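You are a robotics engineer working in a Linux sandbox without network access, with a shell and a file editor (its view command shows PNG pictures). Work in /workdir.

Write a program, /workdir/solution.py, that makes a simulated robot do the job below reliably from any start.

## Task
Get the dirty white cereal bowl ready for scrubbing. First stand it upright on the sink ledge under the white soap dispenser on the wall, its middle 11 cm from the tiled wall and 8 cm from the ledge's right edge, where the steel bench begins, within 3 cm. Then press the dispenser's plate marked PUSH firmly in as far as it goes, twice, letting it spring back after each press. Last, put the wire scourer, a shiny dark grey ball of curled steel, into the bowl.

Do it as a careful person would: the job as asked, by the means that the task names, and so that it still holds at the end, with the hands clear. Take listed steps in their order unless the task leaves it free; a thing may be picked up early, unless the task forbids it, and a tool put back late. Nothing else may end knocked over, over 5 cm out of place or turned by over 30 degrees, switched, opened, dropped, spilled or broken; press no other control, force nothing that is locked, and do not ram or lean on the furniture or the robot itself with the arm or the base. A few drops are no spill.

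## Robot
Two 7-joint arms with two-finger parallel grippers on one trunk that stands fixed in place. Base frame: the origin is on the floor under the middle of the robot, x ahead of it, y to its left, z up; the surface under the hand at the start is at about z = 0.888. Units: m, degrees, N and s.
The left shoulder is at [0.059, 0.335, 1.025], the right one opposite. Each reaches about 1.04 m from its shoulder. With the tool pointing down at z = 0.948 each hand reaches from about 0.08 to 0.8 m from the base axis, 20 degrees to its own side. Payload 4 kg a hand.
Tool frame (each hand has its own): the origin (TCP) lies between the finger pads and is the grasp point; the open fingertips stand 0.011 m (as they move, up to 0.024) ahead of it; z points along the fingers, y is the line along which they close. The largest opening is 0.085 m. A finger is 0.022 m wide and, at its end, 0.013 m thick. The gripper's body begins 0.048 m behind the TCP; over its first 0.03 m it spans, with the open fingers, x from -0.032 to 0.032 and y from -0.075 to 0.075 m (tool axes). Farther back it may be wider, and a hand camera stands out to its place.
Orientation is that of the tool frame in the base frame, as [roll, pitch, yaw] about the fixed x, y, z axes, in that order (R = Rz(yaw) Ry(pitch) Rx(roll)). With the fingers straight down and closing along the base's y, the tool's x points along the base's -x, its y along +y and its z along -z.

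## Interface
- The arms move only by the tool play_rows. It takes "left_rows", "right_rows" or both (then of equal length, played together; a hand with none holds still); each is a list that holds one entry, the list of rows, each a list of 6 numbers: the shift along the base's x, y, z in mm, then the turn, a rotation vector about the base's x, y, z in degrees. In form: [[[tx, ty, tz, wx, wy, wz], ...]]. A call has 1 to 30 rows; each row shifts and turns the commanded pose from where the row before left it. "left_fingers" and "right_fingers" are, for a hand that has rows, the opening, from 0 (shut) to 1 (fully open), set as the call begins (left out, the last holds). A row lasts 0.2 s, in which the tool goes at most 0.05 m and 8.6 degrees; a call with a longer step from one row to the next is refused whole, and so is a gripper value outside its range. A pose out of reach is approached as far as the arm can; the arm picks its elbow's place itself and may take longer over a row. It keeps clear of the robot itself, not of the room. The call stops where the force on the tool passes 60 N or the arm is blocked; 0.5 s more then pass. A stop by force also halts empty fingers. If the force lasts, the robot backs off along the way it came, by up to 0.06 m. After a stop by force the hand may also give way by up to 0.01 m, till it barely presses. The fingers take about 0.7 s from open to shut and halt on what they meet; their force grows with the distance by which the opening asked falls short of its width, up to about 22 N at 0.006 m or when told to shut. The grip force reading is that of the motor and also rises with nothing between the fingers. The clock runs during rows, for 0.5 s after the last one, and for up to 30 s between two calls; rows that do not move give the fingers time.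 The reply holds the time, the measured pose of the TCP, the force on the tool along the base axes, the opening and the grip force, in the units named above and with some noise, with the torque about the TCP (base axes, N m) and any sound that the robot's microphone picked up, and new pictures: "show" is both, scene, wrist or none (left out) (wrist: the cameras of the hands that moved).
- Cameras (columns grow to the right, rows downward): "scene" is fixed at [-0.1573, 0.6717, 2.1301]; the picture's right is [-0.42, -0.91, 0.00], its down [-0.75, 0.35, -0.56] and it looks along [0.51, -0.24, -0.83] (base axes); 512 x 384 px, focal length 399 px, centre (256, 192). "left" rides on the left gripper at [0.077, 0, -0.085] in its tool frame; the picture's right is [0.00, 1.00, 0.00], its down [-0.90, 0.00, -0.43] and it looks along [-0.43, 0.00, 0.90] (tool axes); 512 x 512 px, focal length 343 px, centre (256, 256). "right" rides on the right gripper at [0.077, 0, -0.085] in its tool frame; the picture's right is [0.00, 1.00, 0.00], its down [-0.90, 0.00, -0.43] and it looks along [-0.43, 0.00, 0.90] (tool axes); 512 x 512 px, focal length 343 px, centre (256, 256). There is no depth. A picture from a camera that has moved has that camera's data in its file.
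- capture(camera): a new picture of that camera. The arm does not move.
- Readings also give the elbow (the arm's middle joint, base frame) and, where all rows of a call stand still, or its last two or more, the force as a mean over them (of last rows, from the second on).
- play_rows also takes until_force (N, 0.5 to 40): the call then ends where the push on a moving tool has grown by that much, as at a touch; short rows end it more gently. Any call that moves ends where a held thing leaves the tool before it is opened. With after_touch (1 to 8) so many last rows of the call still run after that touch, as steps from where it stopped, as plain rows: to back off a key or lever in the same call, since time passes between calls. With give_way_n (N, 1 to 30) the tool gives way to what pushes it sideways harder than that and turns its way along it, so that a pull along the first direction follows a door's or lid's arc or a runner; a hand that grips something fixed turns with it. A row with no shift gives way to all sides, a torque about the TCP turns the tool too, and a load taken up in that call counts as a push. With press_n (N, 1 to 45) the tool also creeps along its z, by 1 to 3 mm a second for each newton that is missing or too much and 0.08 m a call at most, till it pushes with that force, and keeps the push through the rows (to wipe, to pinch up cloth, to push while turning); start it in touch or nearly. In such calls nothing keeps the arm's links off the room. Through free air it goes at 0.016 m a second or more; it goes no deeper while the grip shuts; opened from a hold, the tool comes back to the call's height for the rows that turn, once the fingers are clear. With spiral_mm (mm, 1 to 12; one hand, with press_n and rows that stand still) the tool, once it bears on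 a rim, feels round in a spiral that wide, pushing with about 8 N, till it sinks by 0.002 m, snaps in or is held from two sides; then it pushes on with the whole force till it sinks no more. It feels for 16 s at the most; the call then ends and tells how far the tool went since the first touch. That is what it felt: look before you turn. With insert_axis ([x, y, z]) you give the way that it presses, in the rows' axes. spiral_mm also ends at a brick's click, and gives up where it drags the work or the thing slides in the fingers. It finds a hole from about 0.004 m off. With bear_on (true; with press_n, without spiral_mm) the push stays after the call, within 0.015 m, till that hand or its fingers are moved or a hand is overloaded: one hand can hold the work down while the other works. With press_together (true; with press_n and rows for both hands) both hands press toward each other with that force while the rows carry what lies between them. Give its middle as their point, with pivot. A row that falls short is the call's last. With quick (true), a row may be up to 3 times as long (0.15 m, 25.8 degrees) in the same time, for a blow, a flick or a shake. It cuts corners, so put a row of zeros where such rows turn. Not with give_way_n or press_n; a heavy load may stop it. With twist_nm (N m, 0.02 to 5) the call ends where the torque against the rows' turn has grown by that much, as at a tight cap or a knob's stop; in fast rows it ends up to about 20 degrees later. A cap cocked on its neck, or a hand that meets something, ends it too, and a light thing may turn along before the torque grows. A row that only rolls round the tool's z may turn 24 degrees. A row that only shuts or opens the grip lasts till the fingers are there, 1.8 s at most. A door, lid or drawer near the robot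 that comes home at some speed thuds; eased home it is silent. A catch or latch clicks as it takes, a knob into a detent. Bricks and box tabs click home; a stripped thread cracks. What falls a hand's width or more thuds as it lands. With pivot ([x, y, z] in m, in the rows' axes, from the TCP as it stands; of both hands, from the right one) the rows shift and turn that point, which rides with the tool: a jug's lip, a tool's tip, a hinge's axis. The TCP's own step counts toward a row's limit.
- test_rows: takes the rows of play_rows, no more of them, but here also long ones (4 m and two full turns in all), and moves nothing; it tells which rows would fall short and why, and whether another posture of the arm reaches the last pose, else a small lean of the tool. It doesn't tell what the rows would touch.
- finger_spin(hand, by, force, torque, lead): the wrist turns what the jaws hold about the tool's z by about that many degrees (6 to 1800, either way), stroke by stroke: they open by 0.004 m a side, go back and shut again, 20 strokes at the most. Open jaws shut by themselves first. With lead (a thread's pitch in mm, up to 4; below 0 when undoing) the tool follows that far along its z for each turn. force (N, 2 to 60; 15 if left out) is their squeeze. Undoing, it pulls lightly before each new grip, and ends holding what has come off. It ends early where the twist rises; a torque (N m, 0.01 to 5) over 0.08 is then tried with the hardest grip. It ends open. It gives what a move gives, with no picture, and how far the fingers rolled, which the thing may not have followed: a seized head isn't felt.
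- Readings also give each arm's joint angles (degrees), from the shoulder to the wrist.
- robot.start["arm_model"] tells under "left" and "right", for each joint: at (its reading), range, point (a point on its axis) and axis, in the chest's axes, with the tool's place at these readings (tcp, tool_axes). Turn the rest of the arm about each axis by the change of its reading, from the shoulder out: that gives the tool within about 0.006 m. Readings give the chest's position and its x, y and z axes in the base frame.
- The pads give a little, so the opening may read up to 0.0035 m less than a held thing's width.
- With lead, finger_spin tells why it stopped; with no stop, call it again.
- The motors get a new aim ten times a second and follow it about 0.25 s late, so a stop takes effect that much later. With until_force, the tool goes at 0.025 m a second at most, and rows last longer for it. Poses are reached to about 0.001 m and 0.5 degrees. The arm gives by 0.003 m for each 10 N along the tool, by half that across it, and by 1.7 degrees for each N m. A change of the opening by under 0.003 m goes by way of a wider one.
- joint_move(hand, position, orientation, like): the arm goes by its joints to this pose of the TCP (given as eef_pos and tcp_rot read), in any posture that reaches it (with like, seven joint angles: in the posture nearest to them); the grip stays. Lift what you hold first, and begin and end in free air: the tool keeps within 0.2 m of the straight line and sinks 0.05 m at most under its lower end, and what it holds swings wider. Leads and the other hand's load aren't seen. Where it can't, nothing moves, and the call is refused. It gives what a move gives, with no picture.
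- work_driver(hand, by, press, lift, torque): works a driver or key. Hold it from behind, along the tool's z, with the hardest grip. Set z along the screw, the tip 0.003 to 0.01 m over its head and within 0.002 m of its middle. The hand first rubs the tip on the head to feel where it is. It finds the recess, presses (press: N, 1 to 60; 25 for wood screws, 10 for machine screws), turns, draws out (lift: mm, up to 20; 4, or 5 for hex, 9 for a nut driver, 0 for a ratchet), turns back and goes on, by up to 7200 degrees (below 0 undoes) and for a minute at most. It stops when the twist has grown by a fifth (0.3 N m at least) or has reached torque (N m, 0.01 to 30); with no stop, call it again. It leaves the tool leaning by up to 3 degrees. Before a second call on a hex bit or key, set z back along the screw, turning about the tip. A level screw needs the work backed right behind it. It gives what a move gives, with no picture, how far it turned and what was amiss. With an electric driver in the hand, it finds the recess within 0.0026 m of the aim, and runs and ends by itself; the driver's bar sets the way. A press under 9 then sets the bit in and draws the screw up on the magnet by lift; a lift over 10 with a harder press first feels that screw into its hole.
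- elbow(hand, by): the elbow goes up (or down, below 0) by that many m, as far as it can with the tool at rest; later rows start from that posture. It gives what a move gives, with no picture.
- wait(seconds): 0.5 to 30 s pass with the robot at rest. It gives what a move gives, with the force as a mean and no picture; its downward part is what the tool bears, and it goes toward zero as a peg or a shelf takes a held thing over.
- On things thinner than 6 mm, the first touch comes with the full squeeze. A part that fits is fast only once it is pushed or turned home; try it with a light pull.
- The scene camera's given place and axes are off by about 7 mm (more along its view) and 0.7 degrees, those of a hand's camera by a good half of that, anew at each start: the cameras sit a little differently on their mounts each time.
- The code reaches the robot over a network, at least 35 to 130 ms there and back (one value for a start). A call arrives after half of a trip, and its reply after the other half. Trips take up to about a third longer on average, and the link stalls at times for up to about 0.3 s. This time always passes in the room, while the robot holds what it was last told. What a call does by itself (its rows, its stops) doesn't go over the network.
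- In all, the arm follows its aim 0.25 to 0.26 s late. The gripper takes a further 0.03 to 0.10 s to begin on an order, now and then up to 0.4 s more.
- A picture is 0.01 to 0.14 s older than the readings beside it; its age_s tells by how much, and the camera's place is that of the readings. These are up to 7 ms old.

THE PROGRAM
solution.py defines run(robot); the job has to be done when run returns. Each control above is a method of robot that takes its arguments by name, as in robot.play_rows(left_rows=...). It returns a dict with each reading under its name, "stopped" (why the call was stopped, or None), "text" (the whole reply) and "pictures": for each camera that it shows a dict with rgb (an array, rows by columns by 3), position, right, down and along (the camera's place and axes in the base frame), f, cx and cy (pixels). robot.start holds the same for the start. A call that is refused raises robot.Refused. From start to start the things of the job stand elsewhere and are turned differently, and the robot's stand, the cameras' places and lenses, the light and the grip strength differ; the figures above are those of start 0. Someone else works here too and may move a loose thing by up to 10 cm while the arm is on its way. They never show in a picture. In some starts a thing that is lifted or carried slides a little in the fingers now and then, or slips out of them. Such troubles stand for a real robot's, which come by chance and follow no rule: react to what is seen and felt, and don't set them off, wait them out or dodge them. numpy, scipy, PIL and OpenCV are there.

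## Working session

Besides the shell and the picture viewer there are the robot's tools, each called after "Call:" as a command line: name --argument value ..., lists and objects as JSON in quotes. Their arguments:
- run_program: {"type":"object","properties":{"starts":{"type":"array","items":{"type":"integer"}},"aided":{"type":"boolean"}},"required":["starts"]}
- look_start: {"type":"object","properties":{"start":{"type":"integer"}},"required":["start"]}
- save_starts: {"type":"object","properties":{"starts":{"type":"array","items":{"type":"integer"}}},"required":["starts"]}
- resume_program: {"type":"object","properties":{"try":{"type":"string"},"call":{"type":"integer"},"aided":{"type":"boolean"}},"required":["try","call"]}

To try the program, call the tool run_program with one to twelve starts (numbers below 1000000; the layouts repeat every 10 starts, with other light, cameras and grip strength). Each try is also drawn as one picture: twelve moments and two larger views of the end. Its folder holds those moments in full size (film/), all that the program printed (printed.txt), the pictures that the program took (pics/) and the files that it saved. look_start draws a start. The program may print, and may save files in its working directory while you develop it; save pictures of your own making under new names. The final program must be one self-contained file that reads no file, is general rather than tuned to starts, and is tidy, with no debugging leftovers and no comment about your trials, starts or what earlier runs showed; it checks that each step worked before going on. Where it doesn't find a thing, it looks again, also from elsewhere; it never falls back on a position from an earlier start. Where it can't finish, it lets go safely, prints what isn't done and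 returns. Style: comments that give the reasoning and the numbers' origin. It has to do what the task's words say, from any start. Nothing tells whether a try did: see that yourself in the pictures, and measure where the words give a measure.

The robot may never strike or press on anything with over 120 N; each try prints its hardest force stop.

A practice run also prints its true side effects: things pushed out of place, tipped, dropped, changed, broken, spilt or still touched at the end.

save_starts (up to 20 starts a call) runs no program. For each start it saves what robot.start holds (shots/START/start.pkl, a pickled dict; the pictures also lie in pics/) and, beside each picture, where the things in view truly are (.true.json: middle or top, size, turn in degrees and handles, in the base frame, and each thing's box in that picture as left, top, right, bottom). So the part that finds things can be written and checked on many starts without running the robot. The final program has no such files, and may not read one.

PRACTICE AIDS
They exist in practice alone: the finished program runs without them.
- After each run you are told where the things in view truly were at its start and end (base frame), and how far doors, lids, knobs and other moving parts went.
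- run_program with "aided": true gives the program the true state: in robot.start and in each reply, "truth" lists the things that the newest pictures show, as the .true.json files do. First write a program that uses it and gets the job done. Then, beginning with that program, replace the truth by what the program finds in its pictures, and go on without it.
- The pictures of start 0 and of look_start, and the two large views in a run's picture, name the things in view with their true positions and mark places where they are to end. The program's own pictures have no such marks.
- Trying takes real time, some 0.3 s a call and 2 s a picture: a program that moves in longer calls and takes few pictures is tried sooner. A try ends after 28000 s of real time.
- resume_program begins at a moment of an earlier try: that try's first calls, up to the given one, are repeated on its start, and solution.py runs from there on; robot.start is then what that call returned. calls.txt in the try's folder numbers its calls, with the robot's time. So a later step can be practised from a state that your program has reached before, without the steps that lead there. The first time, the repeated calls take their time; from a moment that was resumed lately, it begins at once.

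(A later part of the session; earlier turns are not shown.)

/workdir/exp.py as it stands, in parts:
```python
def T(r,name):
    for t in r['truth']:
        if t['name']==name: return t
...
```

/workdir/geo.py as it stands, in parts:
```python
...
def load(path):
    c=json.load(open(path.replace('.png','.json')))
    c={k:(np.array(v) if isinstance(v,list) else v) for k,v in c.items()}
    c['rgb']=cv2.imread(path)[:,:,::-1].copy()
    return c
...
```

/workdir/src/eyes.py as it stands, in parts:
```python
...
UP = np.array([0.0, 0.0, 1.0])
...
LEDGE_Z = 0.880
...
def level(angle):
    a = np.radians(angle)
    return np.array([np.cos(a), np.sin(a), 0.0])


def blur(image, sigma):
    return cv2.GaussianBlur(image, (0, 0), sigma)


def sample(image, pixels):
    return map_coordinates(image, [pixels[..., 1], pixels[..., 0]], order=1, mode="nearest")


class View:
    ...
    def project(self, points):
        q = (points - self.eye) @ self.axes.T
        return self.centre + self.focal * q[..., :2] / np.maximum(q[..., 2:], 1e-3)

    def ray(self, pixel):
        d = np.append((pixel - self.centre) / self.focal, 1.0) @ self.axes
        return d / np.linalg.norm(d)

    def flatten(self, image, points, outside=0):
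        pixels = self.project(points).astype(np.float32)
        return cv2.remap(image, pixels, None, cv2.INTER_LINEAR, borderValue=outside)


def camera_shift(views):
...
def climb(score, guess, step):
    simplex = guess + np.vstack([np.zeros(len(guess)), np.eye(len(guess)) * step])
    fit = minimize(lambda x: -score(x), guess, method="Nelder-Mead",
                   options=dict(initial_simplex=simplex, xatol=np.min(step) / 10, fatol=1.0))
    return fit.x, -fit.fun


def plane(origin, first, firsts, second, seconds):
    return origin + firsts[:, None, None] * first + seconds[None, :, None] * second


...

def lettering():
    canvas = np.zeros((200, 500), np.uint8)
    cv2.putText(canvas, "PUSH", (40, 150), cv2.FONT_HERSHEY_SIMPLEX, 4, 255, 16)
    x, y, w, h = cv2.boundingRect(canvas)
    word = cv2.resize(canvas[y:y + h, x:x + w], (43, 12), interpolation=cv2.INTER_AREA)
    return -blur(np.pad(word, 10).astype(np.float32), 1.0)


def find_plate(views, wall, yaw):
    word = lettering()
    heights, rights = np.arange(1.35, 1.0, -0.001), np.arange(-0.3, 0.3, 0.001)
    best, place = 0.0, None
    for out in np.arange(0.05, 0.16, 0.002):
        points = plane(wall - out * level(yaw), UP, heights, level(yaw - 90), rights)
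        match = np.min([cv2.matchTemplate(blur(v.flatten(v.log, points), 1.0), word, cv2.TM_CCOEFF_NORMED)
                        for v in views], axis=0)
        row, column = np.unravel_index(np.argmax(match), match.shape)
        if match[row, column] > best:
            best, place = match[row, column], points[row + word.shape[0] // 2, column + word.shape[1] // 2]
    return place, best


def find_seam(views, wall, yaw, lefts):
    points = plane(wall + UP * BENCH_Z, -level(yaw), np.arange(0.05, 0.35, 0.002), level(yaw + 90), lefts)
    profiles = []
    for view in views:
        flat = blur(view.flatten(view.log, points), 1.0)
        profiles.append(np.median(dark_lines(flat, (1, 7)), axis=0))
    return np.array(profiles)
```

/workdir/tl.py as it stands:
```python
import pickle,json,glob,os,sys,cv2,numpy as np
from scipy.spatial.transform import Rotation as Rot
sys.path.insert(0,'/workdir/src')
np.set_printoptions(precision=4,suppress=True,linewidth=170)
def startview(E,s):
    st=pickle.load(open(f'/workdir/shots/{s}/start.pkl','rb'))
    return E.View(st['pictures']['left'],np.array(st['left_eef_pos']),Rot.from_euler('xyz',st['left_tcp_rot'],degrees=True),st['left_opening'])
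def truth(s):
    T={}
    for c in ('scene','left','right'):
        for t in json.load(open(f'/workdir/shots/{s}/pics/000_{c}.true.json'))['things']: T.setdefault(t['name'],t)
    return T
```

```bash
cd /workdir
grep -i -m8 'stop' runs/004_start0/printed.txt | cut -c1-330; grep -ih 'left the tool' runs/*/printed.txt | head -2 | cut -c1-250; head -12 runs/004_start0/calls.txt | cut -c1-200
cat > ds.py <<'E'
from tl import *
import eyes as E,geo
out=[];cal={}
for d in sorted(glob.glob('runs/00[4-9]_start*')):
    s=int(d.split('start')[1]); T=truth(s); ball=np.array(T['wire scourer']['centre'])
    if s not in cal:
        v0=startview(E,s); sh,_=E.camera_shift([v0]); cal[s]=(sh,v0.turn.inv().apply(v0.axes),v0.turn.inv().apply(v0.eye-v0.tcp))
    sh,ax,off=cal[s]
    for f in sorted(glob.glob(d+'/pics/*left.png')):
        c=geo.load(f); v=E.View(c,None,None,None)
        R=Rot.align_vectors(v.axes,ax)[0]; v.turn=R; v.tcp=v.eye-R.apply(off); v.eye+=R.apply(sh)
        q=R.inv().apply(ball-v.tcp)
        if q[2]<0.035 and np.linalg.norm(q)<.1: break
        if np.linalg.norm(q[:2])<.1 and q[2]<.5: out.append((f,s,v,ball,q))
print(len(out)); 
for f,s,v,b,q in out: print(f[5:],q.round(3),end='; ')
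pickle.dump(out,open('tmp/ds.pkl','wb'))
E
python3 ds.py | cut -c1-2500
```

```text
  -> 28.9 [0.7218, 0.3819, 0.9348] [159.6, 0.0, 80.0] F [-0.2, 0.9, -2.6] T [0.01, 0.21, 0.0] op 0.0107 21.5 q [20.1, 48.7, 56.3, 74.3, -55.9, 63.4, -39.3] el [0.3611, 0.2316, 1.2974] stopped in row 12 (left hand): the force on the tool changed by as much as was asked; the commanded pose now lies on the row's line, as far along 
  -> 44.7 [0.774, 0.3598, 1.1688] [-34.9, -89.9, -145.3] F [-1.0, -0.2, 0.4] T [0.03, 0.0, 0.0] op 0.0001 12.4 q [-29.6, 32.4, -35.8, 109.1, -2.0, -46.9, 19.7] el [0.2518, 0.4432, 1.3825] stopped in row 14 (left hand): the force on the tool changed by as much as was asked; the commanded pose now lies on the row's line, as far al
STOP stopped in row 8 (left hand): the held thing left the tool; the commanded pose i [1.0, 0.4, 2.6]
STOP stopped in row 6 (left hand): the held thing left the tool; the commanded pose i [-0.7, -0.4, 0.3]
1 5.5 s play_rows
2 8.0 s play_rows
3 8.2 s capture
4 10.4 s play_rows
5 10.4 s capture
6 13.0 s play_rows
7 13.1 s capture
8 14.0 s play_rows
9 16.2 s play_rows
10 18.3 s play_rows
11 19.7 s play_rows
12 21.3 s play_rows
67
004_start0/pics/043_left.png [0.013 0.012 0.409]; 004_start0/pics/044_left.png [-0.008 -0.001  0.149]; 004_start0/pics/046_left.png [-0.007 -0.003  0.071]; 005_start0/pics/004_left.png [0.015 0.013 0.409]; 005_start0/pics/006_left.png [-0.01  -0.003  0.154]; 005_start0/pics/007_left.png [-0.01  -0.002  0.078]; 005_start1/pics/004_left.png [0.014 0.014 0.406]; 005_start1/pics/006_left.png [-0.013 -0.     0.152]; 005_start1/pics/007_left.png [-0.013  0.003  0.077]; 005_start10/pics/004_left.png [0.015 0.011 0.409]; 005_start10/pics/006_left.png [-0.01  -0.004  0.158]; 005_start10/pics/007_left.png [-0.009 -0.003  0.08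 ]; 005_start11/pics/004_left.png [0.012 0.01  0.41 ]; 005_start11/pics/006_left.png [-0.01  -0.     0.162]; 005_start11/pics/007_left.png [-0.008 -0.003  0.083]; 005_start12/pics/004_left.png [0.006 0.01  0.409]; 005_start12/pics/006_left.png [-0.013 -0.003  0.148]; 005_start12/pics/007_left.png [-0.014 -0.005  0.075]; 005_start13/pics/004_left.png [0.01  0.012 0.406]; 005_start13/pics/006_left.png [-0.015 -0.001  0.145]; 005_start13/pics/007_left.png [-0.013 -0.001  0.073]; 005_start14/pics/004_left.png [0.008 0.011 0.41 ]; 005_start14/pics/006_left.png [-0.01  -0.006  0.152]; 005_start14/pics/007_left.png [-0.007 -0.005  0.078]; 005_start15/pics/004_left.png [0.011 0.013 0.406]; 005_start15/pics/006_left.png [-0.005  0.001  0.148]; 005_start15/pics/007_left.png [-0.006  0.     0.073]; 005_start2/pics/004_left.png [0.013 0.015 0.407]; 005_start2/pics/006_left.png [-0.01  -0.001  0.155]; 005_start2/pics/007_left.png [-0.008  0.002  0.077]; 005_start3/pics/004_left.png [0.008 0.011 0.407]; 005_start3/pics/006_left.png [-0.011 -0.001  0.15 ]; 005_start3/pics/007_left.png [-0.013 -0.002  0.075]; 005_start4/pics/004_left.png [0.009 0.018 0.409]; 005_start4/pics/006_left.png [-0.015  0.     0.154]; 005_start4/pics/007_left.png [-0.018 -0.     0.077]; 005_start5/pics/004_left.png [0.013 0.012 0.408]; 005_start5/pics/006_left.png [-0.017 -0.006  0.151]; 005_start5/pics/007_left.png [-0.01  -0.003  0.075]; 006_start0/pics/007_left.png [-0.008 -0.     0.06 ]; 006_start0/pics/010_left.png [-0.008 -0.001  0.059]; 006_start10/pics/007_left.png [-0.007 -0.002  0.058]; 006_start13/pics/007_left.png [-0.011  0.002  0.063]; 006_start2/pics/007_left.png [-0.007  0.002  0.057]; 006_start3/pics/007_left.png [-0.008 -0.     0.057]; 006_start5/pics/007_left.png [-0.008  0.002  0.057]; 007_start0/pics/007_left.png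 [-0.01  -0.002  0.063]; 007_start10/pics/007_left.pn
```

```bash
cd /workdir && python3 - <<'E'
from tl import *
import eyes as E
D=pickle.load(open('tmp/ds.pkl','rb'))
def feats(v):
    g=E.blur(v.log,0.7)
    gx,gy=cv2.Sobel(g,cv2.CV_32F,1,0)/8,cv2.Sobel(g,cv2.CV_32F,0,1)/8
    return g,gx,gy
rows=[]
for k in (0,12,15,19,26,35):
    f,s,v,b,q=D[k]
    r=v.focal*.034/np.linalg.norm(b-v.eye)
    g,gx,gy=feats(v); sg=r/8
    a,c,d=E.blur(gx*gx,sg),E.blur(gy*gy,sg),E.blur(gx*gy,sg)
    tex=np.sqrt(np.maximum((a+c)/2-np.sqrt((a-c)**2/4+d*d),0))
    rgb=E.blur(v.rgb,sg)+10; ch=np.log(rgb); ch-=ch.mean(2,keepdims=True); ch-=np.median(ch,(0,1)); chroma=np.linalg.norm(ch,axis=2)
    low=cv2.morphologyEx(g,cv2.MORPH_OPEN,np.ones((int(sg*1.5)+1,)*2,np.uint8)); low=E.blur(low,sg/2)-np.median(g)
    im=v.rgb[:,:,::-1].astype(np.uint8).copy(); cv2.circle(im,tuple(v.project(b).round().astype(int)),int(r),(0,255,255),1)
    G=lambda x:cv2.cvtColor(np.clip(x*255,0,255).astype(np.uint8),cv2.COLOR_GRAY2BGR)
    rows.append(np.hstack([im[:400],G(tex*8)[:400],G(chroma*2)[:400],G(-low)[:400]]))
    u,w=v.project(b).round().astype(int); m=np.zeros((512,512),np.uint8); cv2.circle(m,(u,w),int(r*.8),1,-1); m=m>0
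    print(f,round(r),[np.percentile(x[m],[10,50,90]).round(3) for x in(tex,chroma,low)])
cv2.imwrite('tmp/m.png',cv2.resize(np.vstack(rows),None,fx=.66,fy=.66,interpolation=cv2.INTER_AREA))
E
```

```text
runs/004_start0/pics/043_left.png 23 [array([0.081, 0.106, 0.145]), array([0.028, 0.059, 0.074]), array([-0.691, -0.522, -0.328])]
runs/005_start11/pics/004_left.png 23 [array([0.067, 0.098, 0.142]), array([0.012, 0.038, 0.06 ]), array([-0.721, -0.529, -0.365])]
runs/005_start12/pics/004_left.png 23 [array([0.086, 0.115, 0.143]), array([0.019, 0.043, 0.065]), array([-0.777, -0.584, -0.413])]
runs/005_start13/pics/006_left.png 45 [array([0.09 , 0.137, 0.168]), array([0.009, 0.036, 0.057]), array([-0.904, -0.751, -0.484])]
runs/005_start15/pics/007_left.png 65 [array([0.08 , 0.127, 0.16 ]), array([0.023, 0.057, 0.079]), array([-0.861, -0.714, -0.433])]
runs/005_start4/pics/007_left.png 62 [array([0.087, 0.126, 0.156]), array([0.027, 0.044, 0.056]), array([-0.976, -0.788, -0.565])]
```

View /workdir/tmp/m.png

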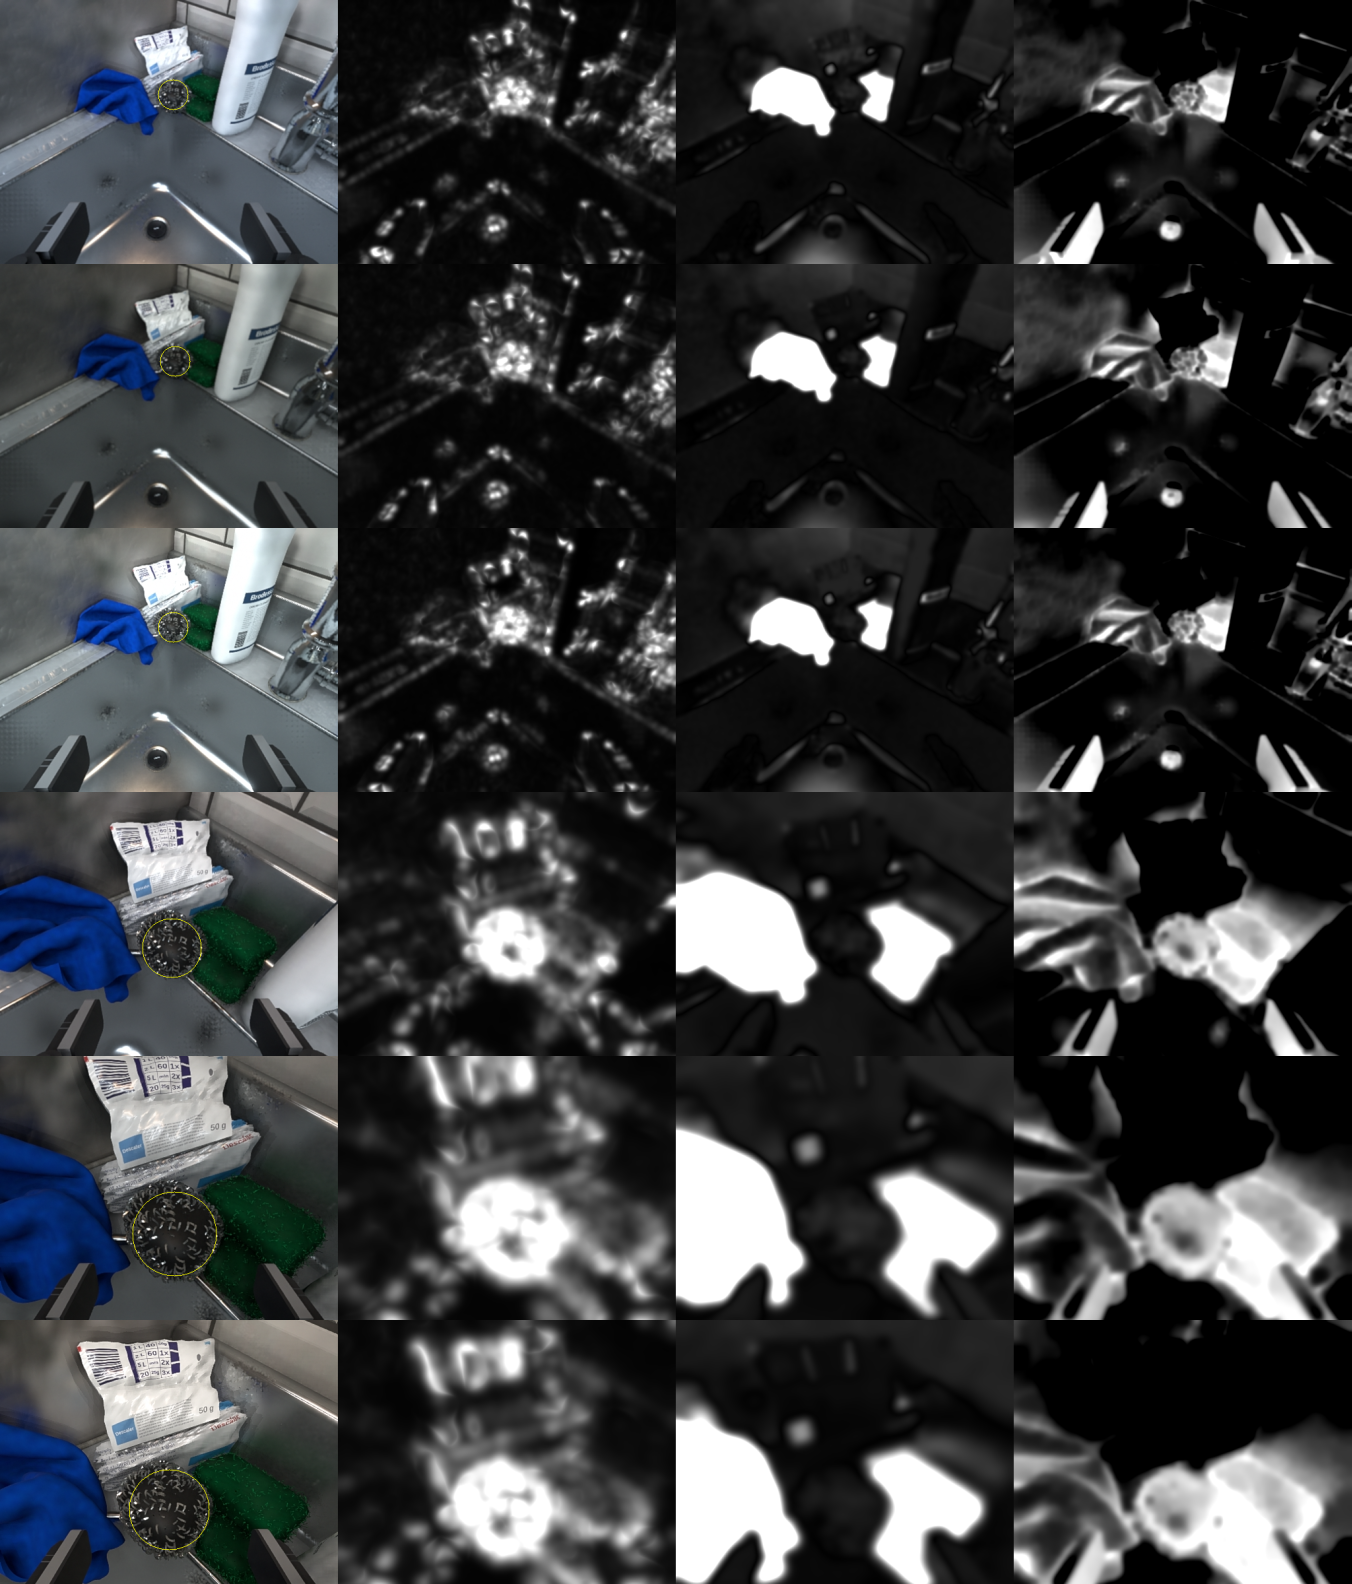

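```bash
cd /workdir && python3 - <<'E'
s=open('src/eyes.py').read()
i=s.index('def lettering')
j=s.index('def find_seam')
s=s[:i]+'''def lettering():
    canvas = np.zeros((200, 500), np.uint8)
    cv2.putText(canvas, "PUSH", (40, 150), cv2.FONT_HERSHEY_SIMPLEX, 4, 255, 16)
    x, y, w, h = cv2.boundingRect(canvas)
    word = cv2.resize(canvas[y:y + h, x:x + w], (43, 12), interpolation=cv2.INTER_AREA)
    word = -blur(np.pad(word, 10).astype(np.float32), 1.0)
    return (word - word.mean()) / (word.std() * word.size)


def find_plate(views, wall, yaw):
    word = lettering()
    heights, rights = np.arange(1.35, 1.0, -0.001), np.arange(-0.3, 0.3, 0.001)
    best, place = 0.0, None
    for out in np.arange(0.05, 0.16, 0.002):
        points = plane(wall - out * level(yaw), UP, heights, level(yaw - 90), rights)
        match = 1.0
        for view in views:
            flat = blur(view.flatten(view.log, points), 1.0)
            mean, square = (cv2.blur(image, word.shape[::-1]) for image in (flat, flat * flat))
            match = np.minimum(match, cv2.filter2D(flat, -1, word) / np.sqrt(np.abs(square - mean ** 2) + 4e-4))
        if match.max() > best:
            best, place = match.max(), points[np.unravel_index(np.argmax(match), match.shape)]
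    return place, best


'''+s[j:]+'''

BASIN_Z = 0.60
BALL_RADIUS = 0.037
BALL_RISE = 0.025


class Room:
    def __init__(self, corner, yaw):
        self.corner, self.yaw = corner, yaw
        self.axes = np.array([-level(yaw), level(yaw + 90), UP])

    def point(self, out, left, z):
        return self.corner + np.array([out, left, z]) @ self.axes

    def measure(self, points):
        return np.moveaxis((points - self.corner) @ self.axes.T, -1, 0)

    def over_basin(self, points):
        out, left, _ = self.measure(points)
        return np.min([out - 0.135, 0.59 - out, left - 0.175, 0.79 - left], axis=0)


def ramp(values, low, high):
    return np.clip((values - low) / (high - low), 0, 1)


def wire_map(rgb):
    colour = np.log(rgb + 10)
    grey = blur(np.log(rgb.mean(axis=2) + 10), 0.7)
    du, dv = np.gradient(grey)
    uu, vv, uv = (blur(product, 2.5) for product in (du * du, dv * dv, du * dv))
    curly = np.sqrt(np.abs((uu + vv) / 2 - np.hypot((uu - vv) / 2, uv)))
    tint = np.log(blur(rgb, 1.5) + 10)
    tint -= tint.mean(axis=2, keepdims=True)
    tint = np.linalg.norm(tint - np.median(tint, axis=(0, 1)), axis=2)
    dark = np.median(grey) - blur(cv2.erode(grey, np.ones((3, 3), np.uint8)), 1.5)
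    return ramp(curly, 0.015, 0.06) * ramp(tint, 0.25, 0.12) * ramp(dark, 0.0, 0.35)


def resting_places(view, room, pixels):
    rays = np.dstack([(pixels - view.centre) / view.focal, np.ones(pixels.shape[:2])]) @ view.axes
    fall = np.minimum(rays[..., 2:], -1e-3)
    top, low = (view.eye + rays * (z + BALL_RISE - view.eye[2]) / fall for z in (LEDGE_Z, BASIN_Z))
    return np.where(room.over_basin(top)[..., None] > 0.04, low, top)


def find_scourer(view, room, debug=False):
    size = 22
    disc = np.array([[0, 0]] + [0.6 * size * level(a)[:2] for a in range(0, 360, 45)])
    ring = np.array([1.4 * size * level(a)[:2] for a in range(0, 360, 30)])
    found = []
    for radius in np.geomspace(16, 100, 11):
        zoom = size / radius
        wire = blur(wire_map(cv2.resize(view.rgb, None, fx=zoom, fy=zoom, interpolation=cv2.INTER_AREA)), 3.5)
        pixels = np.dstack(np.meshgrid(*[np.arange(n) for n in wire.shape[::-1]])).astype(np.float32)
        places = resting_places(view, room, (pixels + 0.5) / zoom - 0.5)
        seen = view.focal * BALL_RADIUS / ((places - view.eye) @ view.axes[2])
        inside, around = (np.array([cv2.remap(wire, pixels + np.float32(o), None, cv2.INTER_LINEAR) for o in offsets]) for offsets in (disc, ring))
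        score = (inside.mean(axis=0) + inside.min(axis=0)) / 2 - around.mean(axis=0)
        score[(np.abs(np.log(seen / radius)) > 0.12) | ((room.over_basin(places) < 0.01) & (places[..., 2] < LEDGE_Z))] = 0
        for _ in range(2 if debug else 1):
            i = np.unravel_index(np.argmax(score), score.shape)
            found.append((score[i], places[i], (pixels[i] + 0.5) / zoom - 0.5, radius))
            score[np.linalg.norm(pixels - pixels[i], axis=2) < 2 * size] = 0
    found.sort(key=lambda f: -f[0])
    return found
'''
open('src/eyes.py','w').write(s)
E
cat > t_sc.py <<'E'
from tl import *
import eyes as E,time
D=pickle.load(open('tmp/ds.pkl','rb'))
R=[]
for f,s,v,b,q in D[:45]:
    room=E.Room(np.r_[b[:2]+[.13,-.742],0],0)
    t=time.time(); F=E.find_scourer(v,room,True); t=time.time()-t
    good=[x for x in F if np.linalg.norm(x[1]-b)<.05]; bad=[x for x in F if np.linalg.norm(x[2]-v.project(b))>good[0][3]*1.5]
    e=v.turn.inv().apply(good[0][1]-b)*1000; R.append(np.r_[q[2],e])
    print(f[5:-9],round(q[2],2),'%.2f'%good[0][0],e.round(1),'bad %.2f'%bad[0][0],bad[0][2].round(),round(t,1))
R=np.array(R)
for lo,hi in((0,.1),(.1,.2),(.2,1)):
    m=(R[:,0]>lo)&(R[:,0]<hi); print(R[m,1:].mean(0),R[m,1:].std(0))
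E
python3 t_sc.py
```

```text
004_start0/pics/043 0.41 0.93 [ -5.8  -0.3 -11.3] bad 0.34 [235. 346.] 2.4
004_start0/pics/044 0.15 0.91 [-2.5  1.  -4.6] bad 0.29 [439. 433.] 1.6
004_start0/pics/046 0.07 0.90 [-3.7  2.5 -6.5] bad 0.38 [459. 459.] 1.4
005_start0/pics/004 0.41 0.92 [ -6.3   0.4 -12.2] bad 0.37 [237. 345.] 1.8
005_start0/pics/006 0.15 0.91 [-2.8 -1.  -6.2] bad 0.29 [442. 433.] 1.6
005_start0/pics/007 0.08 0.90 [-3.6  2.6 -6.2] bad 0.36 [459. 459.] 1.7
005_start1/pics/004 0.41 0.94 [-1.  -3.7 -1.9] bad 0.57 [489. 203.] 1.8
005_start1/pics/006 0.15 0.92 [-0.6 -5.  -1.2] bad 0.22 [452. 445.] 1.6
005_start1/pics/007 0.08 0.94 [0.5 0.1 1. ] bad 0.34 [425. 414.] 1.5
005_start10/pics/004 0.41 0.93 [-4.9  3.3 -9.6] bad 0.36 [239. 348.] 1.3
005_start10/pics/006 0.16 0.91 [-2.  -0.6 -4.2] bad 0.20 [458. 458.] 1.3
005_start10/pics/007 0.08 0.90 [-2.5  3.6 -3.6] bad 0.36 [433. 425.] 1.4
005_start11/pics/004 0.41 0.92 [-4.3 -0.6 -8.5] bad 0.53 [489. 208.] 1.4
005_start11/pics/006 0.16 0.92 [-2.  -2.4 -5.1] bad 0.23 [455. 458.] 1.4
005_start11/pics/007 0.08 0.91 [-3.   0.9 -5.5] bad 0.28 [440. 425.] 1.3
005_start12/pics/004 0.41 0.95 [-0.3 -3.  -0.5] bad 0.50 [473. 206.] 1.4
005_start12/pics/006 0.15 0.91 [ 1.3 -1.1  2.2] bad 0.24 [452. 452.] 1.5
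005_start12/pics/007 0.07 0.91 [0.2 3.7 1.9] bad 0.29 [452. 456.] 1.3
005_start13/pics/004 0.41 0.95 [-1.  -2.8 -1.9] bad 0.48 [483. 202.] 1.3
005_start13/pics/006 0.15 0.93 [ 0.9 -2.6  0.7] bad 0.32 [461. 433.] 1.3
005_start13/pics/007 0.07 0.85 [-1.1  2.1 -1.4] bad 0.34 [459. 456.] 1.5
005_start14/pics/004 0.41 0.94 [-3.   0.7 -5.9] bad 0.52 [489. 214.] 1.5
005_start14/pics/006 0.15 0.90 [ 0.4 -0.1  0.6] bad 0.35 [103. 491.] 1.4
005_start14/pics/007 0.08 0.92 [-1.3  0.9 -1.9] bad 0.39 [425. 444.] 1.2
005_start15/pics/004 0.41 0.93 [-1.1 -1.  -2.2] bad 0.45 [241. 347.] 1.3
005_start15/pics/006 0.15 0.92 [-0.2 -2.8 -1.6] bad 0.21 [452. 430.] 1.3
005_start15/pics/007 0.07 0.91 [0.8 1.2 2.2] bad 0.38 [440. 384.] 1.3
005_start2/pics/004 0.41 0.95 [-3.8 -3.7 -7.4] bad 0.51 [240. 352.] 1.3
005_start2/pics/006 0.16 0.92 [-0.8 -5.4 -3.9] bad 0.23 [436. 445.] 1.3
005_start2/pics/007 0.08 0.92 [-1.5 -1.9 -3.7] bad 0.29 [421. 414.] 1.3
005_start3/pics/004 0.41 0.94 [-0.5 -0.4 -1.1] bad 0.44 [238. 349.] 1.3
005_start3/pics/006 0.15 0.92 [ 0.1 -2.9 -1.2] bad 0.23 [452. 445.] 1.2
005_start3/pics/007 0.08 0.92 [-0.5 -0.9 -1.6] bad 0.36 [425. 414.] 1.2
005_start4/pics/004 0.41 0.95 [-2.8 -7.1 -5.5] bad 0.51 [240. 352.] 1.3
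005_start4/pics/006 0.15 0.92 [-0.3 -6.8 -3.4] bad 0.21 [433. 398.] 1.2
005_start4/pics/007 0.08 0.93 [-0.8 -3.  -3. ] bad 0.35 [433. 425.] 1.3
005_start5/pics/004 0.41 0.94 [0.9 1.4 1.8] bad 0.40 [486. 197.] 1.3
005_start5/pics/006 0.15 0.92 [1.1 2.3 3.2] bad 0.31 [455. 433.] 1.3
005_start5/pics/007 0.08 0.88 [-1.9  6.3 -1. ] bad 0.38 [456. 456.] 1.2
006_start0/pics/007 0.06 0.83 [-3.8  3.  -6.5] bad 0.39 [434. 447.] 1.3
006_start0/pics/010 0.06 0.83 [-4.3  2.1 -7.9] bad 0.40 [438. 452.] 1.3
006_start10/pics/007 0.06 0.92 [-1.8  1.4 -3. ] bad 0.39 [447. 424.] 1.3
006_start13/pics/007 0.06 0.78 [-0.4  2.6  0.3] bad 0.36 [440. 414.] 1.3
006_start2/pics/007 0.06 0.89 [-1.8  0.6 -3.4] bad 0.35 [447. 447.] 1.2
006_start3/pics/007 0.06 0.88 [ 0.5 -2.  -0.5] bad 0.35 [433. 414.] 1.3
[-1.5877  1.3497 -2.6327] [1.5392 2.204  2.8729]
[-0.5748 -2.11   -1.9086] [1.3243 2.5058 2.8337]
[-2.5949 -1.274  -5.097 ] [2.1999 2.5877 4.3048]
```

```bash
cd /workdir && python3 - <<'E'
from tl import *
import re,geo
L=[l for l in open('runs/004_start0/printed.txt') if l.startswith('  ->')]
P=[]
for l in L:
    m=re.findall(r'\[([^\]]*)\]',l); P.append((np.array(eval(m[0])),Rot.from_euler('xyz',eval(m[1]),degrees=True)))
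for f in sorted(glob.glob('runs/004_start0/pics/*left.png'))[1:]:
    c=geo.load(f)
    e=[np.linalg.norm(R.inv().apply(c['position']-p)-[.077,0,-.085]) for p,R in P]; k=int(np.argmin(e)); p,R=P[k]
    print(f[-12:-9],k,R.inv().apply(c['position']-p)*1000,R.inv().apply(c['along']),R.inv().apply(c['right']),(c['position']-p-R.apply([.077,0,-.085]))*1000)
E
```

```text
004 1 [ 76.1739   0.5375 -85.5376] [-0.4289  0.0002  0.9034] [ 0.0002  1.     -0.0001] [-0.8785 -0.5391 -0.4451]
006 2 [ 76.4382   0.8209 -85.4255] [-0.4304  0.0003  0.9026] [-0.0004  1.     -0.0004] [-0.6211 -0.822  -0.3304]
009 3 [ 75.592   -0.0333 -84.4419] [-0.4304 -0.0008  0.9026] [0.0011 0.9999 0.0014] [-1.1326 -0.8489 -0.5402]
012 6 [ 75.8271  -0.0401 -84.7223] [-0.4305 -0.0001  0.9026] [0.0001 1.     0.0001] [-0.9876 -0.6352 -0.2749]
014 8 [ 75.6156  -0.0006 -84.5829] [-0.4303 -0.0003  0.9027] [-0.0003  0.9999  0.0003] [-1.1274 -0.817  -0.39  ]
015 9 [ 75.693   -0.9406 -84.922 ] [-0.4305 -0.      0.9025] [-0.      1.0001 -0.    ] [-1.0682 -1.1381 -0.4032]
017 12 [ 75.8326  -1.1751 -84.7233] [-0.4291  0.0004  0.9033] [ 0.0009  1.     -0.    ] [-1.1924 -0.9752 -0.669 ]
019 13 [ 75.9431  -0.9578 -84.9598] [-0.4299  0.0011  0.9029] [ 0.0005  1.     -0.001 ] [-1.0532 -0.8871 -0.374 ]
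020 14 [ 76.0642   0.6112 -85.6096] [-0.4295 -0.0005  0.9031] [-0.0001  1.      0.0005] [-1.0319 -0.6191 -0.4157]
021 15 [ 76.9      0.8492 -85.7967] [-0.43   -0.0011  0.9028] [0.     1.     0.0011] [-0.8012 -0.8451 -0.1   ]
023 16 [ 76.6306   0.9329 -85.6812] [-0.4292 -0.0001  0.9033] [-0.0005  1.     -0.0002] [-0.6839 -0.9302 -0.3713]
041 31 [ 76.9276   0.9778 -85.6822] [-0.4293 -0.0015  0.9032] [-0.0005  1.      0.0013] [-0.6872 -0.9741 -0.0743]
043 33 [ 76.3472  -0.8293 -85.6936] [-0.4301  0.0015  0.9027] [ 0.0001  1.     -0.0015] [-1.2328 -0.0616 -0.2672]
044 34 [ 76.3504  -0.4081 -85.6592] [-0.4296  0.0003  0.9031] [0.0009 1.     0.0001] [-0.8656 -0.383  -0.3565]
046 35 [ 76.2864  -0.2527 -85.7781] [-0.4292  0.0005  0.9032] [ 0.0003  0.9999 -0.0004] [-0.8482 -0.5888 -0.3352]
047 36 [ 76.3701  -0.4412 -85.8612] [-0.4299  0.0004  0.9028] [ 0.0002  1.0001 -0.0004] [-1.0274 -0.46   -0.2565]
048 37 [ 76.3926  -0.3768 -85.4567] [-0.4304  0.0003  0.9026] [0.0014 1.     0.0005] [-0.6965 -0.2627 -0.4067]
049 38 [ 76.0718  -0.2605 -85.9541] [-0.4292 -0.0001  0.9032] [-0.0001  1.      0.0002] [-1.0238 -0.7692 -0.4472]
050 39 [ 76.2239  -0.3279 -85.6555] [-0.4296  0.0006  0.903 ] [ 0.      1.     -0.0007] [-0.891  -0.4354 -0.3952]
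052 40 [ 75.7092   0.6245 -85.4221] [-0.4295  0.0003  0.903 ] [ 0.0007  1.     -0.    ] [-1.1381 -0.8251 -0.508 ]
053 41 [ 75.686    0.8142 -85.1431] [-0.4291  0.0008  0.9032] [-0.0005  1.     -0.0011] [-1.1359 -0.8214 -0.6671]
054 42 [ 75.7452   0.6021 -85.3462] [-0.4294 -0.0004  0.9031] [0.0007 1.     0.0008] [-1.2237 -0.6033 -0.4422]
056 43 [ 75.6352   0.4531 -85.357 ] [-0.4303  0.0005  0.9028] [ 0.0001  1.     -0.0005] [-1.3214 -0.4549 -0.4924]
057 44 [ 75.8962   0.4539 -85.2028] [-0.4294  0.0006  0.9032] [ 0.0002  1.     -0.0006] [-1.02   -0.4549 -0.4672]
```

```bash
cd /workdir
python3 - <<'E'
s=open('ds.py').read()
s=s.replace("v0=startview(E,s); sh,_","v0=startview(E,s); v0.tcp=v0.eye-v0.turn.apply([.077,0,-.085]); sh,_")
open('ds.py','w').write(s)
E
python3 ds.py >/dev/null; cat > t_sc2.py <<'E'
from tl import *
import eyes as E,time
D=[d for d in pickle.load(open('tmp/ds.pkl','rb')) if d[4][2]<.2]
def centroid(v,place,size,win):
    r=v.focal*E.BALL_RADIUS/((place-v.eye)@v.axes[2]); z=size/r
    w=E.wire_map(cv2.resize(v.rgb,None,fx=z,fy=z,interpolation=cv2.INTER_AREA))
    px=np.dstack(np.meshgrid(*[np.arange(n) for n in w.shape[::-1]])); c=(v.project(place)+.5)*z-.5
    for _ in range(10):
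        m=w*(np.linalg.norm(px-c,axis=2)<win*size); c=(px*m[...,None]).sum((0,1))/m.sum()
    return (c+.5)/z-.5,np.sqrt(m.sum()/np.pi)/size
def edge(v,place,size,k):
    r=v.focal*E.BALL_RADIUS/((place-v.eye)@v.axes[2]); z=size/r
    w=E.blur(E.wire_map(cv2.resize(v.rgb,None,fx=z,fy=z,interpolation=cv2.INTER_AREA)),size*k)
    sp=np.array([E.level(a)[:2] for a in range(0,360,10)]); c=(v.project(place)+.5)*z-.5
    f=lambda x:(E.sample(w,x[:2]+(x[2]-size*.12)*sp)-E.sample(w,x[:2]+(x[2]+size*.12)*sp)).mean()
    x,_=E.climb(f,np.r_[c,size],1.5)
    return (x[:2]+.5)/z-.5,x[2]/size
for name,fn in [('c22',lambda v,p:centroid(v,p,22,1.25)),('c22b',lambda v,p:centroid(v,p,22,1.15)),('c36',lambda v,p:centroid(v,p,36,1.25)),('e22',lambda v,p:edge(v,p,22,.06)),('e36',lambda v,p:edge(v,p,36,.06))]:
    R=[]
    for f,s,v,b,q in D:
        c,rr=fn(v,b+np.random.uniform(-.003,.003,3)*[1,1,0]); d=v.ray(c); p=v.eye+d*(b[2]-v.eye[2])/d[2]
        h=v.turn.apply([0,0,1]); h[2]=0; h/=np.linalg.norm(h); l=np.cross([0,0,1],h)
        R.append([q[2],(p-b)@h*1000,(p-b)@l*1000,rr,s])
    R=np.array(R)
    print(name,[(R[m,1:4].mean(0).round(2).tolist(),R[m,1:4].std(0).round(2).tolist()) for m in(R[:,0]<.1,R[:,0]>.1)])
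print(R[np.lexsort((R[:,0],R[:,4]))].round(2)[:,[4,0,1,2]].tolist())
E
python3 t_sc2.py
```

```text
c22 [([-2.23, 0.5, 1.05], [1.28, 1.09, 0.03]), ([-1.82, 1.93, 1.07], [1.7, 1.15, 0.01])]
c22b [([-1.85, 0.22, 1.04], [1.29, 1.11, 0.03]), ([-1.26, 1.65, 1.05], [1.69, 1.18, 0.01])]
c36 [([-1.7, 0.29, 1.03], [1.31, 0.98, 0.03]), ([-1.1, 1.41, 1.05], [1.64, 1.24, 0.02])]
e22 [([-1.53, 0.58, 1.04], [1.34, 0.87, 0.02]), ([-0.68, 1.49, 1.05], [1.67, 1.21, 0.01])]
e36 [([-1.2, 0.21, 1.04], [1.3, 0.76, 0.02]), ([-0.14, 0.91, 1.04], [1.62, 1.22, 0.02])]
[[0.0, 0.06, -3.45, 0.17], [0.0, 0.06, -3.11, -0.11], [0.0, 0.06, -2.93, -0.28], [0.0, 0.06, -2.96, 0.02], [0.0, 0.07, -3.19, 0.22], [0.0, 0.07, -2.57, 0.22], [0.0, 0.08, -2.66, 0.44], [0.0, 0.15, -1.69, 0.58], [0.0, 0.15, -2.68, 0.49], [1.0, 0.08, -0.13, 0.93], [1.0, 0.15, 0.47, 2.19], [2.0, 0.06, -2.29, 1.05], [2.0, 0.06, -2.56, 1.06], [2.0, 0.06, -1.58, 1.47], [2.0, 0.08, -2.52, 1.19], [2.0, 0.16, -1.89, 2.37], [3.0, 0.06, -0.73, 0.25], [3.0, 0.06, -0.56, -0.4], [3.0, 0.06, -0.37, -0.47], [3.0, 0.06, 0.11, -0.61], [3.0, 0.07, -0.03, 0.31], [3.0, 0.15, 0.18, 0.38], [4.0, 0.08, -0.58, 2.06], [4.0, 0.15, 0.1, 3.2], [5.0, 0.06, -0.36, -0.71], [5.0, 0.06, 0.08, -1.2], [5.0, 0.06, 0.3, -0.81], [5.0, 0.07, 0.14, -1.12], [5.0, 0.15, 3.43, -1.54], [10.0, 0.06, -2.65, -0.43], [10.0, 0.06, -2.55, -0.3], [10.0, 0.06, -0.83, 1.07], [10.0, 0.06, -0.91, 1.04], [10.0, 0.06, -0.53, 1.19], [10.0, 0.06, -0.87, 1.01], [10.0, 0.06, -0.86, 1.3], [10.0, 0.06, -0.76, 1.12], [10.0, 0.06, -2.77, -0.32], [10.0, 0.06, -1.68, -0.56], [10.0, 0.08, -2.15, -0.21], [10.0, 0.16, -1.5, -0.46], [11.0, 0.08, -2.07, 0.71], [11.0, 0.16, -1.6, 1.82], [12.0, 0.07, -0.16, -0.21], [12.0, 0.15, 0.68, 0.18], [13.0, 0.06, 0.75, -0.28], [13.0, 0.06, -0.11, -0.2], [13.0, 0.06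, 0.15, -0.18], [13.0, 0.07, 1.0, -0.2], [13.0, 0.14, 0.99, 0.35], [14.0, 0.08, -1.65, 0.23], [14.0, 0.15, 0.14, 0.82], [15.0, 0.07, 1.38, 0.04], [15.0, 0.15, 1.56, 1.4]]
```

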